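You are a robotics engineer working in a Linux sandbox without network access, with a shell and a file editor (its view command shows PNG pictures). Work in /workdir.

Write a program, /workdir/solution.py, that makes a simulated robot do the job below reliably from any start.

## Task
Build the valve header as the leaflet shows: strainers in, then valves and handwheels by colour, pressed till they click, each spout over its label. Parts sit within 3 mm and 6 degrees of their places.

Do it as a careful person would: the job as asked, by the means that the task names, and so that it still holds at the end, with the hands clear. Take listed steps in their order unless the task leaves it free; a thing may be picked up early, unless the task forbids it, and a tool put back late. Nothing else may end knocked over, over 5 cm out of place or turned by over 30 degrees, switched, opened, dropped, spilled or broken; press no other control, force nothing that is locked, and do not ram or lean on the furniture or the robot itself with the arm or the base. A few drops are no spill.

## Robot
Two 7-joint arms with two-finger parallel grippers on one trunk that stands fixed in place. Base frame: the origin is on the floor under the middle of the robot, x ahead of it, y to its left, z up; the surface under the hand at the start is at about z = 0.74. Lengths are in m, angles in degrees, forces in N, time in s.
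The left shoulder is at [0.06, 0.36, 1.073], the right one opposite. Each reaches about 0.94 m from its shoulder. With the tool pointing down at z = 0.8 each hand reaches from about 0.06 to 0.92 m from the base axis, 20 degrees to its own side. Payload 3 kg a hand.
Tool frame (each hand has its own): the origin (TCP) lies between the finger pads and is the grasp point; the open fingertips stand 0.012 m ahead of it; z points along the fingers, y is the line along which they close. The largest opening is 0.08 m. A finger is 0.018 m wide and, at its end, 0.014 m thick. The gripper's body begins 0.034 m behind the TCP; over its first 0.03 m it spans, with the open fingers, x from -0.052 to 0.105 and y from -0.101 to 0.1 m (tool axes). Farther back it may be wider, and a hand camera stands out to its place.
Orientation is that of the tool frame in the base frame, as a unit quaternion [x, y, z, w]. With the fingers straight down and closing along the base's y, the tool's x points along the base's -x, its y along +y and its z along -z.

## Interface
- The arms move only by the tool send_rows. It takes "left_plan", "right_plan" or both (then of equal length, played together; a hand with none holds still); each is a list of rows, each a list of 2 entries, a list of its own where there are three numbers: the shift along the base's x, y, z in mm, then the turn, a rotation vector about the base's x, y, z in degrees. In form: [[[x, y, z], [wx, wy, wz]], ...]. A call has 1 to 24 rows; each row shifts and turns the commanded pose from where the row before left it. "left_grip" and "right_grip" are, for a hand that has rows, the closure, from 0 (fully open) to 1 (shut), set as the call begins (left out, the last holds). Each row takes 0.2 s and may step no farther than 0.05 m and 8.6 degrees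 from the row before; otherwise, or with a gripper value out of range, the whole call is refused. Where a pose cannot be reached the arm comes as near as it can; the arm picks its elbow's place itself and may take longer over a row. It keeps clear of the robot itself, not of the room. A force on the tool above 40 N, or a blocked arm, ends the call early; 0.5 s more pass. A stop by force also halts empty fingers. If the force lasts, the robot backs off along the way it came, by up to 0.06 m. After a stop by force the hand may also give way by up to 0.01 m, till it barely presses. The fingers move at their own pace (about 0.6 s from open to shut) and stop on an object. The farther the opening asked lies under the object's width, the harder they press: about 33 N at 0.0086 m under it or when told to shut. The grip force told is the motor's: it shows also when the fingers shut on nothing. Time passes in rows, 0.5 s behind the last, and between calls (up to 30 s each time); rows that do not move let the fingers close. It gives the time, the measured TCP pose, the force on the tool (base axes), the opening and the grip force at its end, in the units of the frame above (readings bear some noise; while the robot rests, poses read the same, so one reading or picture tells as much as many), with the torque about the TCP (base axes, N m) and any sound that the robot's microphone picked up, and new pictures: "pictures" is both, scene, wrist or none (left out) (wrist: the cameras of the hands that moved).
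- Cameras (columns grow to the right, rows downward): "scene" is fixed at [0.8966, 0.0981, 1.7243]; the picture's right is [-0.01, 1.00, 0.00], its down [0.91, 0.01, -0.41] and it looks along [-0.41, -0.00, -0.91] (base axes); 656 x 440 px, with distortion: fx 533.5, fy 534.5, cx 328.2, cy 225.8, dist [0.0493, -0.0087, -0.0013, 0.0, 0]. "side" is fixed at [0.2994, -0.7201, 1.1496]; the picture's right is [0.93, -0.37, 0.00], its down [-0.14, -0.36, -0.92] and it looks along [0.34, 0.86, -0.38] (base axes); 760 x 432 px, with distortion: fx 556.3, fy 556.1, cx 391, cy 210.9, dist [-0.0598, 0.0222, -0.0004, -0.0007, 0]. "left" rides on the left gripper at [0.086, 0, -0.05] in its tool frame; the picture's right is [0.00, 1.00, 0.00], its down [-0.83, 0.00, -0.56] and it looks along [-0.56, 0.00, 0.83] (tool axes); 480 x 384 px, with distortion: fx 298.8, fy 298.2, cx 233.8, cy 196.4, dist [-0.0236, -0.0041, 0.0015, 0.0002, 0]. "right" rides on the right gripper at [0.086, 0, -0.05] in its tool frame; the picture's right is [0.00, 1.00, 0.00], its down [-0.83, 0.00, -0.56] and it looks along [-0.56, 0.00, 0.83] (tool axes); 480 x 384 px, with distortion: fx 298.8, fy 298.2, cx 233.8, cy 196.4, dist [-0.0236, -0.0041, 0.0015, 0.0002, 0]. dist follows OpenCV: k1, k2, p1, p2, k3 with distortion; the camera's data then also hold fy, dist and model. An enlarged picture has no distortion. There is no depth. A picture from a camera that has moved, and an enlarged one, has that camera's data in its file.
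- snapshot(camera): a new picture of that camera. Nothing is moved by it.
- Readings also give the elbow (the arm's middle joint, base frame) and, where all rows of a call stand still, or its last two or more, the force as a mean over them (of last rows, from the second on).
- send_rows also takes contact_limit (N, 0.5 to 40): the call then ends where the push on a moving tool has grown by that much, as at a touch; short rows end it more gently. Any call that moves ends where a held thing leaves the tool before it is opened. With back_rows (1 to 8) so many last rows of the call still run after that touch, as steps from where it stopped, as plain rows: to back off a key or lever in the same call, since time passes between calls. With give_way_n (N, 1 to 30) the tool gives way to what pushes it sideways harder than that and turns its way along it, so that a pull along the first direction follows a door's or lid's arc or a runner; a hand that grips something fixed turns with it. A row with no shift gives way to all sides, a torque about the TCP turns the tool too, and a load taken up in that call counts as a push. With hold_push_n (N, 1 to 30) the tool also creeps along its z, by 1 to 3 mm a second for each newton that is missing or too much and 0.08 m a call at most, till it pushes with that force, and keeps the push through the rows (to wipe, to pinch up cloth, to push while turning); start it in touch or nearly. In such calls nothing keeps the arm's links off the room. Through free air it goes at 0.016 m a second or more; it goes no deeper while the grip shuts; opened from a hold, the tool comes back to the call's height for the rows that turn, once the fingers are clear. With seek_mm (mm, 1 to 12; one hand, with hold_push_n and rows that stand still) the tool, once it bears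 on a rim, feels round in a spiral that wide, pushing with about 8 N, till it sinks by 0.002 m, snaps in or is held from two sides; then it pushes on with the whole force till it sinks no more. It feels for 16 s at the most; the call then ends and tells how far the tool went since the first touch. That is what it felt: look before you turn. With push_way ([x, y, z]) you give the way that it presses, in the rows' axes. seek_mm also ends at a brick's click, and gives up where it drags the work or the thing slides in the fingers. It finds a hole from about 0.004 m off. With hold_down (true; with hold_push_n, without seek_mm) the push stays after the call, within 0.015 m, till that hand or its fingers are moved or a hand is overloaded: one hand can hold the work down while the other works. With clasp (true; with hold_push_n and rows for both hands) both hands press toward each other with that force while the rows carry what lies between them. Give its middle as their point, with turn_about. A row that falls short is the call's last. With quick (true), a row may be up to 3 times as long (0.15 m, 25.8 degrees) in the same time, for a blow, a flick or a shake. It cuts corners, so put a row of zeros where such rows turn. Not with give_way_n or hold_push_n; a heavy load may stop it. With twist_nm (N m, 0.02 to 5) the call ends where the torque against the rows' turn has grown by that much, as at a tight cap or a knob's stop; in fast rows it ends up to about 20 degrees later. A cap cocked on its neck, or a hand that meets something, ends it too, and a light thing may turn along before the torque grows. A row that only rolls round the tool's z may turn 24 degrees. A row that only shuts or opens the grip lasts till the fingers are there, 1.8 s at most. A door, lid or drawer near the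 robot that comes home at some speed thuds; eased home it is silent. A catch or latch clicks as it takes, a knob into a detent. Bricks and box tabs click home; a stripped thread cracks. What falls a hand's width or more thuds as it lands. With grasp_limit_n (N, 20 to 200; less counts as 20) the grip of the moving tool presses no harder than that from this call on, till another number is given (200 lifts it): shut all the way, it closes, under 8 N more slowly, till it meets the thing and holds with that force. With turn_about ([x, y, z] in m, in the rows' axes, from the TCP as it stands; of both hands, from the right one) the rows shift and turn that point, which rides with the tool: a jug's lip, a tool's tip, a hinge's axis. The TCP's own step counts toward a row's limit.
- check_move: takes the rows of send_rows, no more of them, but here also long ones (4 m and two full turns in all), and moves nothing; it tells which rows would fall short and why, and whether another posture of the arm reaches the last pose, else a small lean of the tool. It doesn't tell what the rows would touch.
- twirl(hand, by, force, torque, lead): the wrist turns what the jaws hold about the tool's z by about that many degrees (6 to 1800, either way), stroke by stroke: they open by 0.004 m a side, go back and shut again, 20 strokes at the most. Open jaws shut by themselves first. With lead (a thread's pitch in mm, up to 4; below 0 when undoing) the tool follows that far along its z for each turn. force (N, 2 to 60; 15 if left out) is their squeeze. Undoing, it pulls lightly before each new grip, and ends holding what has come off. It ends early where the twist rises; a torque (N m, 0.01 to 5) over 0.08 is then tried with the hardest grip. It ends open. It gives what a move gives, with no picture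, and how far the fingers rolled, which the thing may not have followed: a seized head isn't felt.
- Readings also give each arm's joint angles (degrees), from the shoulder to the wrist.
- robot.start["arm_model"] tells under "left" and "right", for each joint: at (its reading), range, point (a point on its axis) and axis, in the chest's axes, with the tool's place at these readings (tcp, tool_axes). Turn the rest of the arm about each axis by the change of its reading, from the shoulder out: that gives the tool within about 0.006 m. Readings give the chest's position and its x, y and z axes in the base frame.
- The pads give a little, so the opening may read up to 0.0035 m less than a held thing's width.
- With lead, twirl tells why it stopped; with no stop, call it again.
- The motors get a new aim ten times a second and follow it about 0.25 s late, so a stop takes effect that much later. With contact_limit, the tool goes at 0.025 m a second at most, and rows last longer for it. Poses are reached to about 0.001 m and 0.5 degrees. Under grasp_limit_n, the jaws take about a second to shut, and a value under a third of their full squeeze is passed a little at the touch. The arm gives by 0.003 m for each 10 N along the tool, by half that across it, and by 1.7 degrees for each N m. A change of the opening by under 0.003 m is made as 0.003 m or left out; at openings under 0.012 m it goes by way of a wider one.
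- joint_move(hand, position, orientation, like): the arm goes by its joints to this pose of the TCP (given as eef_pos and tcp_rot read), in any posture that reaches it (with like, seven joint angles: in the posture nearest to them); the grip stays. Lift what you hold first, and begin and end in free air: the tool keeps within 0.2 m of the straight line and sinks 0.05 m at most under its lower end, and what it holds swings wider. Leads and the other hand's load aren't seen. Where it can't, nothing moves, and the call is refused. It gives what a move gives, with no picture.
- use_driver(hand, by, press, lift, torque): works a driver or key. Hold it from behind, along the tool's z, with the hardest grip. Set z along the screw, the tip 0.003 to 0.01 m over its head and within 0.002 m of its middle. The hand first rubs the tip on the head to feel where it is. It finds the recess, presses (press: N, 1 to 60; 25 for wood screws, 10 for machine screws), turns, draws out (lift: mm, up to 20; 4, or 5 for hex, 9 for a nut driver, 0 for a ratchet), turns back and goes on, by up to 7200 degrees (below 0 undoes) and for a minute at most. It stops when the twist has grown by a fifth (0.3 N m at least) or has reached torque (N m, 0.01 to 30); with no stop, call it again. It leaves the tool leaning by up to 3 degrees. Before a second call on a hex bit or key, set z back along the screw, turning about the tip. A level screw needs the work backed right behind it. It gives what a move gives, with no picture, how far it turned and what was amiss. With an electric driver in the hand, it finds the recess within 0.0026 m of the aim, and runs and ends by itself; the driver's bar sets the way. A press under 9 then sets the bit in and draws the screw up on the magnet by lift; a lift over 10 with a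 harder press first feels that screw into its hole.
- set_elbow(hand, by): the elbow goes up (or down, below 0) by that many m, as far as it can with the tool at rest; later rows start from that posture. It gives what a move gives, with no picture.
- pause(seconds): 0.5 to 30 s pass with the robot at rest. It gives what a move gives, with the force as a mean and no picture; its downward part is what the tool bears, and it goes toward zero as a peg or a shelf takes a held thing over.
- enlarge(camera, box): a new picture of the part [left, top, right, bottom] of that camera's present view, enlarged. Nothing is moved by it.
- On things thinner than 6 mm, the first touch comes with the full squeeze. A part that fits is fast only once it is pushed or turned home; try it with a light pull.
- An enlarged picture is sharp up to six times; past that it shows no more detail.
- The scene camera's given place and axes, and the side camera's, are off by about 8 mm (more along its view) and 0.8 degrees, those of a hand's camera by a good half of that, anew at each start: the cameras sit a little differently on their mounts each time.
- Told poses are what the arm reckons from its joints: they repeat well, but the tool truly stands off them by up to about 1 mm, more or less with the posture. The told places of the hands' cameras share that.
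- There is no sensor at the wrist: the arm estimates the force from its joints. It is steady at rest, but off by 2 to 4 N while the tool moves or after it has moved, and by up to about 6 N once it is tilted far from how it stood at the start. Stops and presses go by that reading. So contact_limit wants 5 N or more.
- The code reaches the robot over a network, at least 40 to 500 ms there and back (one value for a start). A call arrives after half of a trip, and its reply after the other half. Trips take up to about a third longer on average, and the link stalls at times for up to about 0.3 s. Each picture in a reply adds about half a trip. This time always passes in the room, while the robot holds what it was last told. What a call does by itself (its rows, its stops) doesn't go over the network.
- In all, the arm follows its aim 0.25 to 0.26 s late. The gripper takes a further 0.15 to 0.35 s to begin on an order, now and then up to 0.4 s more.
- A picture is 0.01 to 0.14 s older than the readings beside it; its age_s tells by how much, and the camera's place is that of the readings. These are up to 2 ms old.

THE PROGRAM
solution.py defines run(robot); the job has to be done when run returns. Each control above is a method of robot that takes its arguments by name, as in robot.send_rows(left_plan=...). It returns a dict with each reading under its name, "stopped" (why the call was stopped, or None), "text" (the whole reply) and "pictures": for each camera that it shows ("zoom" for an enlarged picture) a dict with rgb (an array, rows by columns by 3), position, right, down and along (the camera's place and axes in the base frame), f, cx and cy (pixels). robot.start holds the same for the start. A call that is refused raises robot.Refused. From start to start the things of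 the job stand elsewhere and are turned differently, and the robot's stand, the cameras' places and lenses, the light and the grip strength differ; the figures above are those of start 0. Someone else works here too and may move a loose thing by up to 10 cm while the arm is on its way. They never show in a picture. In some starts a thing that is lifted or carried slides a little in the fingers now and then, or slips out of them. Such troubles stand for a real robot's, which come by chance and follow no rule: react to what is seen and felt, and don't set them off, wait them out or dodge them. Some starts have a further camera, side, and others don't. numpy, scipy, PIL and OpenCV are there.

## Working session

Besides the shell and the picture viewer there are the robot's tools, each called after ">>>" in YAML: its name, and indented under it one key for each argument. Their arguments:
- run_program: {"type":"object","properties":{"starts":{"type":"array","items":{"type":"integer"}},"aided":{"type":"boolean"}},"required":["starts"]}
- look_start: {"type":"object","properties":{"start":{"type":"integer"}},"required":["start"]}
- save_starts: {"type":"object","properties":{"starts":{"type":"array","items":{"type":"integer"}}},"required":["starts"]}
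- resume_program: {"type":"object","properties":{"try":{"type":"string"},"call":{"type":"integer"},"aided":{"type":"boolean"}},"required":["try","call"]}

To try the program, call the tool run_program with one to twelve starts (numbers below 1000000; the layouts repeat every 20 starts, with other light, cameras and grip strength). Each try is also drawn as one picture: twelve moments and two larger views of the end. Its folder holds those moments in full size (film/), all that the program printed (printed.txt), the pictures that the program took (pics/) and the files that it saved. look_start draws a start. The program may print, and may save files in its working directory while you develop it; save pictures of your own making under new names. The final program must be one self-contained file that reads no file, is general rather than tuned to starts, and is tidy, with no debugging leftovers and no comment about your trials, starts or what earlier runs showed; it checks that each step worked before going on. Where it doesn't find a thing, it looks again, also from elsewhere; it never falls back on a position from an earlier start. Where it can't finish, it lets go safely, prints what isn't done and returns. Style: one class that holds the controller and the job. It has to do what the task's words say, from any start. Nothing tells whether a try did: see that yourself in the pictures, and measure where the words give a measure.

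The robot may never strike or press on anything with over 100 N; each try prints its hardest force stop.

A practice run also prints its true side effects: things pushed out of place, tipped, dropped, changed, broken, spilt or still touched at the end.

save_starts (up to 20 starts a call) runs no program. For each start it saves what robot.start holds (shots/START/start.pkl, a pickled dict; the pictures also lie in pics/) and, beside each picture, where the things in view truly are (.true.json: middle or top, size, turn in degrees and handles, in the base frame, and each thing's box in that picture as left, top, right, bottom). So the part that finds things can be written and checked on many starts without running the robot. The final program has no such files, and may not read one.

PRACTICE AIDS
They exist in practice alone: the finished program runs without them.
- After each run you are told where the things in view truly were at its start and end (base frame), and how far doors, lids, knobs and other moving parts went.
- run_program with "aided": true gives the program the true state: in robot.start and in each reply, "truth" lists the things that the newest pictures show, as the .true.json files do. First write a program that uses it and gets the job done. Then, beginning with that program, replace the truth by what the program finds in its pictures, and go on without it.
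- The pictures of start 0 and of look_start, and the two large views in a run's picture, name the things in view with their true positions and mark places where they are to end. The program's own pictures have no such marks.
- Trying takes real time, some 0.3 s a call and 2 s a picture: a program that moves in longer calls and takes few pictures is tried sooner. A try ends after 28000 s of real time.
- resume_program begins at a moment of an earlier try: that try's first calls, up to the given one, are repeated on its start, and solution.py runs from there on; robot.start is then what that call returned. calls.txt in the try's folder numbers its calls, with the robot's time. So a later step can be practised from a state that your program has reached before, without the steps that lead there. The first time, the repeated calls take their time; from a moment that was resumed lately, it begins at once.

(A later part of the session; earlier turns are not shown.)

```bash
cd /workdir && cat build.sh exp.sh && wc -l src/* && cat src/a_vision.py
```

```text
#!/bin/bash
cd /workdir
if [ "$1" = final ]; then cat src/a_vision.py src/b_job.py > solution.py; else cat src/a_vision.py src/b_job.py src/z_dev.py > solution.py; fi
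python3 -m py_compile solution.py && wc -l solution.py
#!/bin/bash
cd /workdir; cat src/a_vision.py src/b_job.py src/z_dev.py $1 > solution.py; python3 -m py_compile solution.py && echo built
  609 src/a_vision.py
  779 src/b_job.py
   68 src/z_dev.py
 1456 total
"""Builds the valve header: strainers into the ports, then valves and handwheels by colour.

Things are found by matching their outlines to the edges in the hand cameras' pictures.
Lengths are in mm and angles in degrees; a pose is a 4 x 4 matrix in the base frame.
A part's frame has its origin in the middle of its foot and z along its axis; a valve's spout
points along -x. The header's frame lies on the table under the row of ports, with y along
that row and the labels toward -x.
"""
from types import SimpleNamespace

import cv2
import numpy as np
from scipy import ndimage
from scipy.spatial.transform import Rotation

TABLE = 740.0
FLOORS = (0.0, 5.0, 11.0)                      # the table, a tray's floor and the header's plate
PORT_Y = (-120.0, -40.0, 40.0, 120.0)
PORT_TOP = 76.0
LABEL_X, LABEL_Z, LABEL_SIZE = -58.0, 11.2, (30.0, 60.0)
HUES = {"red": (-25, 11, 0.42), "yellow": (41, 68, 0.58),      # from, to, least saturation
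        "green": (85, 170, 0.25), "blue": (195, 250, 0.3)}
MATERIALS = {"strainer": {"not steel": (0, 360, 0.45)}, "valve": {"brass": (29, 60, 0.52)}, "wheel": HUES}

# Turned shapes. A ring is an edge: radius, height, slopes of the normals of the two faces that
# meet in it, number of samples. A flank is a cylinder's silhouette: radius, from, to, samples.
PROFILES = {
    "strainer": dict(rings=[(6.95, 38, 45, 90, 24), (8.5, 1.9, -45, 0, 18), (6.95, 0, -90, -45, 12)],
                     flanks=[(8.5, 4, 35, 10)],
                     stripes=[(8.55, z, 0, 0, 12) for z in range(7, 32, 3)]),
    "valve": dict(rings=[(18.25, 0, -90, 0, 36), (18.25, 14.3, 0, 0, 30), (17.96, 51.7, 0, 41, 36),
                         (10.95, 59.75, 41, 90, 18), (2.8, 71.35, 45, 90, 8)],
                  flanks=[(18.25, 1, 13, 3), (17.82, 16, 37, 6), (17.96, 39, 51, 4), (3.96, 62, 69, 3)]),
    "wheel": dict(rings=[(19.5, 0, -90, 0, 44), (19.5, 14.5, 0, 76, 52)], flanks=[]),
    "spout": dict(rings=[(5.4, 34, 78, 90, 20), (8.0, 34, 30, 90, 14)], flanks=[(9.0, 24, 32, 4)]),
    "port": dict(rings=[(9.07, 74.7, 90, 90, 20), (12.4, 76, 0, 90, 20)], flanks=[(12.4, 54, 73, 4)]),
}
SPOUT_Z = 43.5
PAD = SimpleNamespace(half=8.84, thick=9.53, back=-5.0, front=10.1)
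SURE = 0.55                                    # a match this good is taken for the thing
FINGERTIP = 12.0
SHOULDERS = {"left": (60.0, 360.0), "right": (60.0, -360.0)}
LEAST_REACH, EASY_REACH, FULL_REACH = 380.0, 770.0, 805.0
SWIVELS = (-105.0, 190.0)                      # how far a hand turns its camera outward from facing its shoulder
TIPPING = 95.0                                 # the swivel at which it can pitch farthest

# taper: heights and the radii there; grip: the TCP's height over the foot of a standing part;
# holds: the heights at which a fallen one may be taken; width: the opening that a good grip reads;
# rim and seat: the foot's height over the table where it starts to go in and where it is home;
# push: the most force (N) used to get it there;
# rests: the tilts at which a fallen part is looked for, each with the range and step of its heading.
PARTS = {
    "strainer": SimpleNamespace(height=38.0, taper=((0, 38), (8.5, 8.5)), grip=35.5, holds=(7, 19, 28),
                                width=16.3, opening=32.0, rim=76.0, seat=50.0, push=7.0, rests=[(90, 180, 10)]),
    "valve": SimpleNamespace(height=71.4, taper=((52, 60, 61), (18.25, 11, 4)), grip=45.0, holds=(12, 19, 45),
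                             width=36.0, opening=56.0, rim=88.0, seat=49.0, push=33.0,
                             rests=[(0, 1, 1), (15, 360, 60), (90, 360, 12), (110, 360, 20)]),
    "wheel": SimpleNamespace(height=17.0, taper=((14.5, 17), (20, 6)), grip=14.5, holds=(7, 16),
                             width=38.0, opening=49.0, rim=120.5, seat=109.0, push=33.0,
                             rests=[(0, 1, 1), (28, 360, 45), (60, 360, 30), (90, 180, 15)]),
}


# ---------------------------------------------------------------- geometry

def frame(shift=(0, 0, 0), turn=(0, 0, 0)):
    """Pose (or array of poses) from a shift and a rotation vector."""
    shift, turn = np.broadcast_arrays(np.asarray(shift, float), np.asarray(turn, float))
    pose = np.zeros(shift.shape[:-1] + (4, 4))
    rotation = Rotation.from_rotvec(np.radians(turn.reshape(-1, 3))).as_matrix()
    pose[..., :3, :3] = rotation.reshape(shift.shape[:-1] + (3, 3))
    pose[..., :3, 3] = shift
    pose[..., 3, 3] = 1
    return pose


def inverse(pose):
    return np.linalg.inv(pose)


def turned(pose, vectors):
    return vectors @ np.swapaxes(pose[..., :3, :3], -1, -2)


def placed(pose, points):
    return turned(pose, points) + pose[..., None, :3, 3]


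def turn_of(pose):
    return Rotation.from_matrix(pose[:3, :3]).as_rotvec(degrees=True)


def yaw_of(pose):
    return np.degrees(np.arctan2(-pose[0, 1], pose[1, 1]))


def tilt_of(pose):
    return np.degrees(np.arccos(np.clip(pose[2, 2], -1, 1)))


def wrapped(angle, period=360):
    return (angle + period / 2) % period - period / 2


def raised(pose, height):
    return frame((0, 0, height)) @ pose


def levelled(pose):
    return frame(pose[:3, 3], (0, 0, yaw_of(pose)))


def apart(a, b):
    """Distance of two poses, seen from above."""
    return np.linalg.norm(a[:2, 3] - b[:2, 3])


def grid(*axes):
    return np.stack(np.meshgrid(*axes, indexing="ij"), -1).reshape(-1, len(axes))


# ---------------------------------------------------------------- outlines
# An outline is a function of the eye's places (B x 3, in the thing's frame). It gives
# B x N x 8: point, tangent, whether it is seen, and whether it is a dark line, not a step.

def samples(points, tangents, seen, stripe=False):
    out = np.empty(seen.shape + (8,), np.float32)
    out[..., :3], out[..., 3:6], out[..., 6], out[..., 7] = points, tangents, seen, stripe
    return out


def lathe(name, eye):
    profile = PROFILES[name]
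    bearing = np.arctan2(eye[:, 1], eye[:, 0])[:, None]
    distance, height = np.hypot(eye[:, 0], eye[:, 1])[:, None], eye[:, 2:]
    pieces = []
    for key in ("rings", "stripes"):
        for radius, z, below, above, count in profile.get(key, ()):
            angle = (np.arange(count) + 0.5) * 2 * np.pi / count
            ahead = distance * np.cos(angle) - radius
            seen = np.any([ahead * np.cos(s) + (height - z) * np.sin(s) > 0.05 * distance
                           for s in np.radians([below, above])], axis=0)
            c, s = np.cos(bearing + angle), np.sin(bearing + angle)
            pieces.append(samples(np.stack([radius * c, radius * s, np.full_like(c, z)], -1),
                                  np.stack([-s, c, 0 * c], -1), seen, key == "stripes"))
    for radius, low, high, count in profile["flanks"]:
        angle = bearing + np.repeat([-1, 1], count) * np.arccos(radius / np.maximum(distance, radius))
        z = np.broadcast_to(np.tile(np.linspace(low, high, count), 2), angle.shape)
        pieces.append(samples(np.stack([radius * np.cos(angle), radius * np.sin(angle), z], -1),
                              (0, 0, 1), np.broadcast_to(distance > 2 * radius, angle.shape)))
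    return np.concatenate(pieces, 1)


def lathe_at(name, pose, eye):
    out = lathe(name, placed(inverse(pose), eye))
    out[..., :3], out[..., 3:6] = placed(pose, out[..., :3]), turned(pose, out[..., 3:6])
    return out


def segments(ends, count, eye):
    ends = np.asarray(ends, float)
    along = ends[:, 1] - ends[:, 0]
    points = ends[:, None, 0] + along[:, None] * np.linspace(0.1, 0.9, count)[:, None]
    tangents = np.repeat(along / np.linalg.norm(along, axis=1, keepdims=True), count, 0)
    return samples(points.reshape(-1, 3), tangents, np.ones((len(eye), len(tangents)), bool))


def shaded(out, eye, balls):
    """Marks as unseen what lies behind the given balls (x, y, z, radius)."""
    rays = eye[:, None] - out[..., :3]
    rays /= np.linalg.norm(rays, axis=-1, keepdims=True)
    for *centre, radius in balls:
        offset = centre - out[..., :3]
        along = (offset * rays).sum(-1)
        out[..., 6] *= (along < 0) | ((offset ** 2).sum(-1) - along ** 2 > radius ** 2)
    return out


def strainer_outline(eye):
    return lathe("strainer", eye)


def wheel_outline(eye):
    return lathe("wheel", eye)


def valve_body_outline(eye):
    return lathe("valve", eye)


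def valve_outline(eye):
    spout = lathe_at("spout", frame((0, 0, SPOUT_Z), (0, -90, 0)), eye)
    body = shaded(lathe("valve", eye), eye, [(-24, 0, SPOUT_Z, 9.5), (-30, 0, SPOUT_Z, 9.5), (0, 0, 67, 2.5)])
    return np.concatenate([body, shaded(spout, eye, [(0, 0, 25, 18), (0, 0, 43, 18)])], 1)


def header_outline(bare):
    """Outline of the labels and of the ports with the given numbers."""
    corners = np.array([(-1, -1), (1, -1), (1, 1), (-1, 1)]) * LABEL_SIZE / 2
    edges = [[(LABEL_X + x, middle + y, LABEL_Z) for x, y in corners[[k - 1, k]]]
             for middle in PORT_Y for k in range(4)]
    return lambda eye: np.concatenate(
        [segments(edges, 9, eye)] + [lathe_at("port", frame((0, PORT_Y[k], 0)), eye) for k in bare], 1)


def pads_outline(opening):
    """Edges of the finger pads in the tool's frame."""
    edges = []
    for side in (-1, 1):
        inner, outer = side * (opening / 2 + 1.5), side * (opening / 2 + PAD.thick)
        edges += [[(PAD.half, outer, PAD.front), (PAD.half, outer, PAD.back)],
                  [(PAD.half, inner, PAD.front), (PAD.half, outer, PAD.front)],
                  [(PAD.half, inner, PAD.back), (PAD.half, outer, PAD.back)],
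                  [(-PAD.half, inner, PAD.back), (-PAD.half, outer - side, PAD.back)]]
    return lambda eye: segments(edges, 10, eye)


OUTLINES = {"strainer": strainer_outline, "valve": valve_outline, "wheel": wheel_outline}
BODIES = dict(OUTLINES, valve=valve_body_outline)


# ---------------------------------------------------------------- pictures

def told_pose(picture):
    u, _, v = np.linalg.svd(np.array([picture["right"], picture["down"], picture["along"]]).T)
    pose = frame(np.asarray(picture["position"]) * 1000)
    pose[:3, :3] = u @ v
    return pose


def make_view(picture, pose, zoom=1.0):
    """A picture with its lens, its camera's pose and what the searches need of it."""
    rgb = np.asarray(picture["rgb"]).astype(np.float32)
    smooth = cv2.GaussianBlur(rgb, (0, 0), 0.7)
    gx, gy = (cv2.Sobel(smooth, -1, dx, 1 - dx) / 8 for dx in (1, 0))
    tensor = np.dstack([(gx * gx - gy * gy).sum(2), (2 * gx * gy).sum(2), (gx * gx + gy * gy).sum(2)])
    return SimpleNamespace(
        pose=pose, zoom=zoom, image=smooth, tensor=tensor, fields={},
        noise=max(float(np.sqrt(np.percentile(tensor[..., 2], 35))), 1.0),
        free=np.ones(rgb.shape[:2], np.uint8), size=np.array(rgb.shape[1::-1]),
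        focal=np.array([picture["f"], picture.get("fy", picture["f"])]),
        centre=np.array([picture["cx"], picture["cy"]]) - 0.5,
        dist=np.asarray(picture.get("dist", np.zeros(5)), float))


def to_pixels(view, points):
    """Pixels of points given in the camera's frame."""
    depth = np.maximum(points[..., 2], 5)
    x, y = np.clip(points[..., 0] / depth, -1.5, 1.5), np.clip(points[..., 1] / depth, -1.5, 1.5)
    k1, k2, p1, p2, k3 = map(float, view.dist)
    r = x * x + y * y
    gain = 1 + r * (k1 + r * (k2 + r * k3))
    return np.stack([x * gain + 2 * p1 * x * y + p2 * (r + 2 * x * x),
                     y * gain + p1 * (r + 2 * y * y) + 2 * p2 * x * y], -1) * view.focal + view.centre


def project(view, points):
    return to_pixels(view, placed(inverse(view.pose), np.atleast_2d(points)))


def on_level(view, pixels, z):
    """Where the pixels' rays meet the level z."""
    lens = np.array([[view.focal[0], 0, view.centre[0]], [0, view.focal[1], view.centre[1]], [0, 0, 1]])
    flat = cv2.undistortPoints(np.asarray(pixels, float).reshape(-1, 1, 2), lens, view.dist)[:, 0]
    rays = turned(view.pose, np.c_[flat, np.ones(len(flat))])
    return view.pose[:3, 3] + rays * ((z - view.pose[2, 3]) / np.minimum(rays[:, 2], -0.05))[:, None]


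def cover(view, points):
    """Marks the picture as hidden where the hull of these points lies."""
    hull = cv2.convexHull(np.round(project(view, points)).astype(np.int32))
    cv2.fillConvexPoly(view.free, hull, 0)
    cv2.polylines(view.free, [hull], True, 0, 6)


def pixel_index(view, pixels):
    """Row and column of the pixels, and whether each is in the picture and not hidden."""
    inside = np.all((pixels > 2) & (pixels < view.size - 3), -1)
    column, row = np.moveaxis(np.clip(pixels + 0.5, 0, view.size - 1).astype(np.int32), -1, 0)
    return row, column, inside & (view.free[row, column] > 0)


def colour_masks(rgb, hues=HUES):
    hue, saturation, value = np.moveaxis(cv2.cvtColor(rgb.astype(np.float32) / 255, cv2.COLOR_RGB2HSV), -1, 0)
    return {name: ((hue - low) % 360 < high - low) & (saturation > least) & (value > 0.08)
            for name, (low, high, least) in hues.items()}


def likeness(view, kind, pixels):
    """How far the picture around each pixel looks like the part's material, from 0 to 1:
    coloured for a wheel, brass for a valve, pale and finely lined for a strainer."""
    mask = np.any(list(colour_masks(view.image, MATERIALS[kind]).values()), axis=0)
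    if kind == "strainer":
        shade = np.log(view.image.mean(2) + 20)
        lines = cv2.GaussianBlur(np.abs(shade - cv2.GaussianBlur(shade, (0, 0), 1.2)), (0, 0), 1)
        mask = ~mask & (lines > 2 * np.median(lines))
    row, column, _ = pixel_index(view, pixels)
    share = cv2.GaussianBlur(mask.astype(np.float32), (0, 0), 5 if kind == "strainer" else 7)[row, column]
    return share ** 2 if kind == "strainer" else np.minimum(share / 0.6, 1)


def colour_shares(view, points, seen=True):
    """Share of each colour among those of the points that the picture shows."""
    row, column, shown = pixel_index(view, project(view, points))
    shown &= seen
    if shown.sum() < 4:
        return dict.fromkeys(HUES, 0.0)
    return {name: mask.mean() for name, mask in colour_masks(view.image[row[shown], column[shown]][None]).items()}


# ---------------------------------------------------------------- matching outlines to edges

def drawn(view, outline, poses):
    """The outline at each pose: its samples, their pixels and their directions in the picture."""
    in_camera = inverse(view.pose) @ poses
    out = outline(inverse(in_camera)[:, :3, 3])
    in_camera = in_camera.astype(np.float32)
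    points = placed(in_camera, out[..., :3])
    pixels = to_pixels(view, points)
    along = to_pixels(view, points + 0.2 * turned(in_camera, out[..., 3:6])) - pixels
< truncated lines 332-346 >
...:, None, None])
        field, used = view.fields[blur][row, column], out[..., 6] * shown
        agree = ((field[..., 0] * cosine + field[..., 1] * sine) * used).sum(-1)
        scores.append(agree / np.maximum(used.sum(-1), least_shown * out[..., 6].sum(-1) + 1))
    return np.concatenate(scores, 1).T.ravel()


def nearest_edges(view, outline, pose, span):
    """For the outline's seen points, the edge within span pixels across it: points, edges, normals."""
    out, pixels, along = (a[0] for a in drawn(view, outline, pose[None]))
    keep = (out[:, 6] > 0) & pixel_index(view, pixels)[2]
    out, pixels, along = out[keep], pixels[keep], along[keep]
    if not len(out):
        return np.zeros((0, 3)), np.zeros((0, 2)), np.zeros((0, 2))
    normals = along[:, ::-1] * (-1, 1)
    steps = np.arange(-span - 3, span + 3.01, 0.5)
    across = 0
    for slide in (-1.2, 0, 1.2):
        at = (pixels + slide * along)[:, None] + steps[:, None] * normals[:, None]
        across = across + cv2.remap(view.image, at.astype(np.float32), None, cv2.INTER_CUBIC,
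                                    borderMode=cv2.BORDER_REPLICATE) / 3
    step = np.linalg.norm(across[:, 6:-2] - across[:, 2:-6], axis=2) / 2
    line = (across[:, 8:] + across[:, :-8] - 2 * across[:, 4:-4]).mean(2) / 2
    strength, steps = np.where(out[:, 7:] > 0, line, step), steps[5:-5]
    before, middle, after = strength[:, :-2], strength[:, 1:-1], strength[:, 2:]
    peaks = (middle >= before) & (middle > after) & (middle > 2 * view.noise)
    merit = peaks * np.sqrt(np.abs(middle)) * np.exp(-(steps / span) ** 2)
    best = np.arange(len(out)), merit.argmax(1)
    found = peaks[best]
    offset = steps[best[1]] + 0.25 * (before - after)[best] / np.minimum((before - 2 * middle + after)[best], -1e-6)
    return out[found, :3], (pixels + offset[:, None] * normals)[found], normals[found]


def pull(view, outline, pose, span, nudges):
    """Normal equations for the parameters of nudges, which are poses in the camera's frame:
    the present one, then one for a step of 0.01 in each parameter."""
    points, edges, normals = nearest_edges(view, outline, pose, span * view.zoom ** 0.6)
    errors = ((to_pixels(view, placed(nudges, points)) - edges) * normals).sum(-1) / view.zoom ** 0.6
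    slopes = (errors[1:] - errors[0]) / 0.01
    weights = 1 / (1 + (errors[0] / max(span / 3, 0.4)) ** 2) ** 2
    return (slopes * weights) @ slopes.T, (slopes * weights) @ errors[0]


def nudged(values):
    values = values + np.vstack([np.zeros(6), 0.01 * np.eye(6)])
    return frame(values[:, :3], values[:, 3:])


def refine(views, outline, pose, spread, spans=(4, 3, 3, 2, 2, 1.5, 1.5, 1.5), pivot=None):
    """Fits the outline to the edges. spread is how far it may shift along and turn about
    the axes of the pivot, which is its own pose unless another is given."""
    values, prior = np.zeros(6), 1 / np.square(spread)
    before = pose if pivot is None else pivot
    after = inverse(before) @ pose
    for span in spans:
        poses = before @ nudged(values) @ after
        matrix, vector = np.diag(prior), prior * values
        for view in views:
            a, b = pull(view, outline, poses[0], span, inverse(view.pose) @ poses)
            matrix, vector = matrix + a, vector + b
        values = values - np.linalg.solve(matrix, vector)
    return before @ frame(values[:3], values[3:]) @ after


def mount_error(views, header):
    """Fits one hand camera's true place on its mount to its pictures of its own finger pads and of
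    the header, which the last of them showed at that pose. Gives that correction and the header's pose."""
    told, last = [view.pose for view in views], views[-1]
    shifts = grid(*[np.arange(-14, 14.1, 0.7)] * 2, np.arange(-14, 15, 2.0))
    moves = last.pose @ frame(shifts) @ inverse(last.pose)
    best = sum(match(view, pads_outline(view.opening), view.pose @ frame(-shifts) @ inverse(view.pose) @ view.tool, 1.5)
               for view in views[-2:]).argmax()
    values, header = np.r_[shifts[best], np.zeros(9)], levelled(moves[best] @ header)
    prior = 1 / np.square([5, 5, 5, 0.6, 0.6, 0.6, 20, 20, 10, 0.01, 0.01, 5])
    ports = header_outline(range(4))
    for span in (4, 4, 4, 3, 3, 3, 2, 2, 1.5, 1.5, 1.5):
        mounts, headers = nudged(values[:6]), header @ nudged(values[6:])
        matrix, vector = np.diag(prior), prior * values
        for view, pose in zip(views, told):
            view.pose = pose @ mounts[0]
            cameras = inverse(pose @ mounts)
            a, b = pull(view, ports, headers[0], span, np.concatenate([cameras @ headers[0], cameras[0] @ headers[1:]]))
            matrix, vector = matrix + a, vector + b
            a, b = pull(view, pads_outline(view.opening), view.tool, min(span, 3), cameras @ view.tool)
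            matrix[:6, :6] += 2 * a
            vector[:6] += 2 * b
        values = values - np.linalg.solve(matrix, vector)
    return frame(values[:3], values[3:6]), header @ frame(values[6:9], values[9:])


# ---------------------------------------------------------------- finding things

def label_blobs(view, z):
    """Coloured patches of a label's size: colour, middle, yaw."""
    blobs = []
    for colour, mask in colour_masks(view.image).items():
        mask = cv2.morphologyEx(mask.astype(np.uint8), cv2.MORPH_CLOSE, np.ones((3, 3), np.uint8))
        for contour in cv2.findContours(mask, cv2.RETR_EXTERNAL, cv2.CHAIN_APPROX_NONE)[0]:
            if len(contour) < 40:
                continue
            flat = on_level(view, contour[:, 0], z)[:, :2].astype(np.float32)
            middle, (a, b), angle = cv2.minAreaRect(flat)
            if a > b:
                a, b, angle = b, a, angle + 90
            filled = cv2.contourArea(cv2.convexHull(flat)) / max(a * b, 1)
            if abs(a - LABEL_SIZE[0]) < 6 and abs(b - LABEL_SIZE[1]) < 8 and filled > 0.85:
                blobs.append((colour, np.array(middle), wrapped(angle, 180)))
    return blobs


def header_guesses(view, table, order):
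    """Poses of the header that the labels in the picture allow; order is their colours, if known."""
    blobs = label_blobs(view, table + LABEL_Z)
    for colour, middle, yaw in blobs:
        for _, other, _ in blobs:
            dx, dy = other - middle
            row = wrapped(np.degrees(np.arctan2(-dx, dy)), 180)
            if 60 < np.hypot(dx, dy) < 260 and abs(wrapped(row - yaw, 180)) < 6:
                yaw = row
        for slot, y in enumerate(PORT_Y):
            if order is None or order[slot] == colour:
                yield frame((*middle, table), (0, 0, yaw)) @ frame((-LABEL_X, -y, 0))


def label_colours(view, header):
    """The labels' colours, port by port: "plain" where there is none, None where it isn't seen."""
    rim = np.array([(x, y, 0) for x, y in grid(np.linspace(-13, 13, 5), np.linspace(-28, 28, 9))
                    if abs(x) > 12 or abs(y) > 27])
    colours = []
    for y in PORT_Y:
        points = placed(header, rim + (LABEL_X, y, LABEL_Z))
        shares = dict(colour_shares(view, points), plain=0.4)
        seen = pixel_index(view, project(view, points))[2].mean() > 0.4
        colours.append(max(shares, key=shares.get) if seen else None)
    return colours


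def part_colour(view, kind, pose):
    """A wheel's colour or that of a valve's collar; None where it can't be told."""
    if kind == "wheel":
        shares = colour_shares(view, placed(pose, skin(kind) * (0.85, 0.85, 0.7) + (0, 0, 2)))
        least = 0.6 if tilt_of(pose) < 10 else 0.85
    else:
        eye = placed(inverse(pose), view.pose[None, :3, 3])
        angle, z = grid(np.arctan2(eye[0, 1], eye[0, 0]) + np.radians(np.arange(-75, 76, 7.5)), (3, 7, 11)).T
        points = np.c_[18.3 * np.cos(angle), 18.3 * np.sin(angle), z]
        out = samples(points, 0, np.ones((1, len(points)), bool))
        out = shaded(out, eye, [(-24, 0, SPOUT_Z, 10), (-30, 0, SPOUT_Z, 10)])
        shares, least = colour_shares(view, placed(pose, points), out[0, :, 6] > 0), 0.15
        shares["yellow"] *= 0.3                    # brass looks much like it
    colour = max(shares, key=shares.get)
    return colour if shares[colour] > least else None


def spout_turned(view, pose):
    """The valve's pose turned about its axis to where the spout is seen."""
    poses = pose @ frame(turn=np.outer(np.arange(0, 360, 3), (0, 0, 1)))
    poses = poses[poses[:, 2, 0] < 0.5]            # it can't point down into the table
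    return poses[match(view, lambda eye: valve_outline(eye)[:, -42:], poses, 1.0).argmax()]


def rib_turned(view, pose):
    """The wheel's pose turned about its axis, by the least angle, to where its eight ribs are seen."""
    x, y, _ = placed(inverse(pose), view.pose[None, :3, 3])[0]
    rib = bearing = np.degrees(np.arctan2(y, x))
    for window in (56, 13, 13):
        angles = np.radians(rib + np.arange(-window, window + 0.1, 0.5))
        angle, z = grid(angles, np.arange(2, 10.1, 0.5)).T
        pixels = project(view, placed(pose, np.c_[20.3 * np.cos(angle), 20.3 * np.sin(angle), z]))
        flank = cv2.remap(view.image, pixels.reshape(len(angles), -1, 2).astype(np.float32), None, cv2.INTER_LINEAR)
        steps = np.linalg.norm(np.gradient(np.log(flank.mean(1) + 10), axis=0), axis=1)
        steps = np.sqrt(np.maximum(steps - np.median(steps), 0))
        rib = bearing + wrapped(np.angle(steps @ np.exp(8j * angles), deg=True) / 8 - bearing, 45)
    return pose @ frame(turn=(0, 0, wrapped(rib, 45)))


def skin(kind):
    """Points all over a part's surface."""
    shape = PARTS[kind]
    z, angle = grid(np.linspace(0, shape.height, 12), np.radians(np.arange(0, 360, 20))).T
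    radius = np.interp(z, *shape.taper)
    points = np.c_[radius * np.cos(angle), radius * np.sin(angle), z]
    return np.vstack([points, spout_skin()]) if kind == "valve" else points


def spout_skin():
    x, angle = grid((-24, -29, -34), np.radians(np.arange(0, 360, 30))).T
    return np.c_[x, 9 * np.cos(angle), SPOUT_Z + 9 * np.sin(angle)]


def middle_of(kind):
    return frame((0, 0, PARTS[kind].height / 2))


def bore_shown(view, pose):
    """Whether the face of the wheel that is turned to the camera has the dark bore in its middle."""
    eye = placed(inverse(pose), view.pose[None, :3, 3])[0]
    radius, angle = grid((2, 8), np.radians(np.arange(0, 360, 30))).T
    points = np.c_[radius * np.cos(angle), radius * np.sin(angle), np.full_like(angle, 14.5 * (eye[2] > 7))]
    row, column, _ = pixel_index(view, project(view, placed(pose, points)))
    middle, around = view.image[row, column].max(1).reshape(2, -1)
    return np.median(middle) < 0.65 * np.percentile(around, 10)


def upended(kind, pose):
    """The pose with the part's ends changed round."""
    middle = frame((0, 0, 7.25)) if kind == "wheel" else middle_of(kind)
    return pose @ middle @ frame(turn=(180, 0, 0)) @ inverse(middle)


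def leeway(kind, free):
    """How far a part may be turned about its x and y from the way it was taken to rest."""
    return np.array([12.0, 0.0 if kind == "strainer" else 12.0]) * free


def fit_part(view, kind, pose, free):
    """Fits a part near the pose, upright unless it is free to lean or lie; gives it as a record."""
    middle, (swing, lean) = middle_of(kind), leeway(kind, free) + 0.1
    spread = (6, 6, 1.5 if free else 3, lean, lean, swing)
    if kind == "valve":
        spans = (6, 5, 4, 3, 2, 2) if free else (4, 3, 2, 2)
        pose = spout_turned(view, refine([view], BODIES[kind], pose, spread, spans, levelled(pose @ middle)))
        spread = (3, 3, 3, lean / 2, lean / 2, 5)
    pose = refine([view], OUTLINES[kind], pose, spread, pivot=levelled(pose @ middle))
    foot_shown = placed(inverse(pose), view.pose[None, :3, 3])[0, 2] < 7
    if kind == "wheel" and bore_shown(view, pose) != foot_shown or kind == "strainer" and tilt_of(pose) > 90:
        pose = upended(kind, pose)
    return SimpleNamespace(kind=kind, pose=pose, score=match(view, OUTLINES[kind], pose[None], 0.6)[0],
                           colour=None if kind == "strainer" else part_colour(view, kind, pose))


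def settled(view, kind, pose, table, free):
    """The best match among the poses close around this one, at the heights that the part may rest on."""
    middle, steps = middle_of(kind), np.arange(-3, 3.1, 0.75)
    turns = np.unique(grid(*np.outer(leeway(kind, free), np.linspace(-1, 1, 5)), (0,)), axis=0)
    sight = (pose @ middle)[:3, 3] - view.pose[:3, 3]
    for _ in range(1 + free):
        shifts = grid(steps, steps, table + np.array(FLOORS) - placed(pose, skin(kind))[:, 2].min())
        poses = frame(shifts * (1, 1, 0) + shifts[:, 2:] * sight / sight[2]) @ pose
        pose = poses[match(view, BODIES[kind], poses, 1.0).argmax()]
        poses = pose @ middle @ frame(turn=turns) @ inverse(middle)
        pose = poses[match(view, BODIES[kind], poses, 1.0).argmax()]
    return pose


def candidates(view, kind, table, free, where):
    """The best matches of a part on the table or a tray: standing or, if it is free, in any way it may rest.
    where tells which of the places given to it are to be searched."""
    stride = 3 if kind == "strainer" else 4
    attitudes = np.array([frame(turn=(0, 0, heading)) @ frame(turn=(0, tilt, 0))
                          for tilt, sweep, step in (PARTS[kind].rests if free else [(0, 1, 1)])
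                          for heading in range(0, sweep, step)]) @ inverse(middle_of(kind))
    levels = table + FLOORS[1] - placed(attitudes, skin(kind))[..., 2].min(1)
    slides = grid(*[(np.arange(4) - 1.5) * stride] * 2)
    tiles = grid(*(np.arange(2 * stride, side, 4 * stride) for side in view.size))
    places = on_level(view, tiles, levels.mean())
    weights = likeness(view, kind, tiles[:, None] + slides) if free else np.ones((len(tiles), len(slides)))
    near = np.linalg.norm(places - view.pose[:3, 3], axis=1) < 1.3 * view.focal[0]
    wanted = where(places) & near & (weights.max(1) > 0.3)
    if not wanted.any():
        return []
    tiles, pixels = tiles[wanted], (tiles[wanted, None] + slides).reshape(-1, 2)
    poses = np.concatenate([frame(on_level(view, tiles, level)) @ turn for turn, level in zip(attitudes, levels)])
    scores = match(view, BODIES[kind], poses, stride / 2.5, slides=slides).reshape(len(attitudes), -1)
    scores *= weights[wanted].ravel()
    found = []
    while len(found) < (50 if free else 10) and scores.max() > 0.1:
        way, spot = np.unravel_index(scores.argmax(), scores.shape)
        alike = attitudes[:, :3, 2] @ attitudes[way, :3, 2] > 0.9
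        distance = np.linalg.norm(pixels - pixels[spot], axis=1) / stride
        scores[np.ix_(alike, distance < 2.3)] = 0
        scores[:, distance < 6] *= 0.97 if free else 0.7
        pose = frame(on_level(view, pixels[spot], levels[way])[0]) @ attitudes[way]
        found.append(fit_part(view, kind, settled(view, kind, pose, table, free), free))
    return sorted(found, key=lambda part: -part.score)
```

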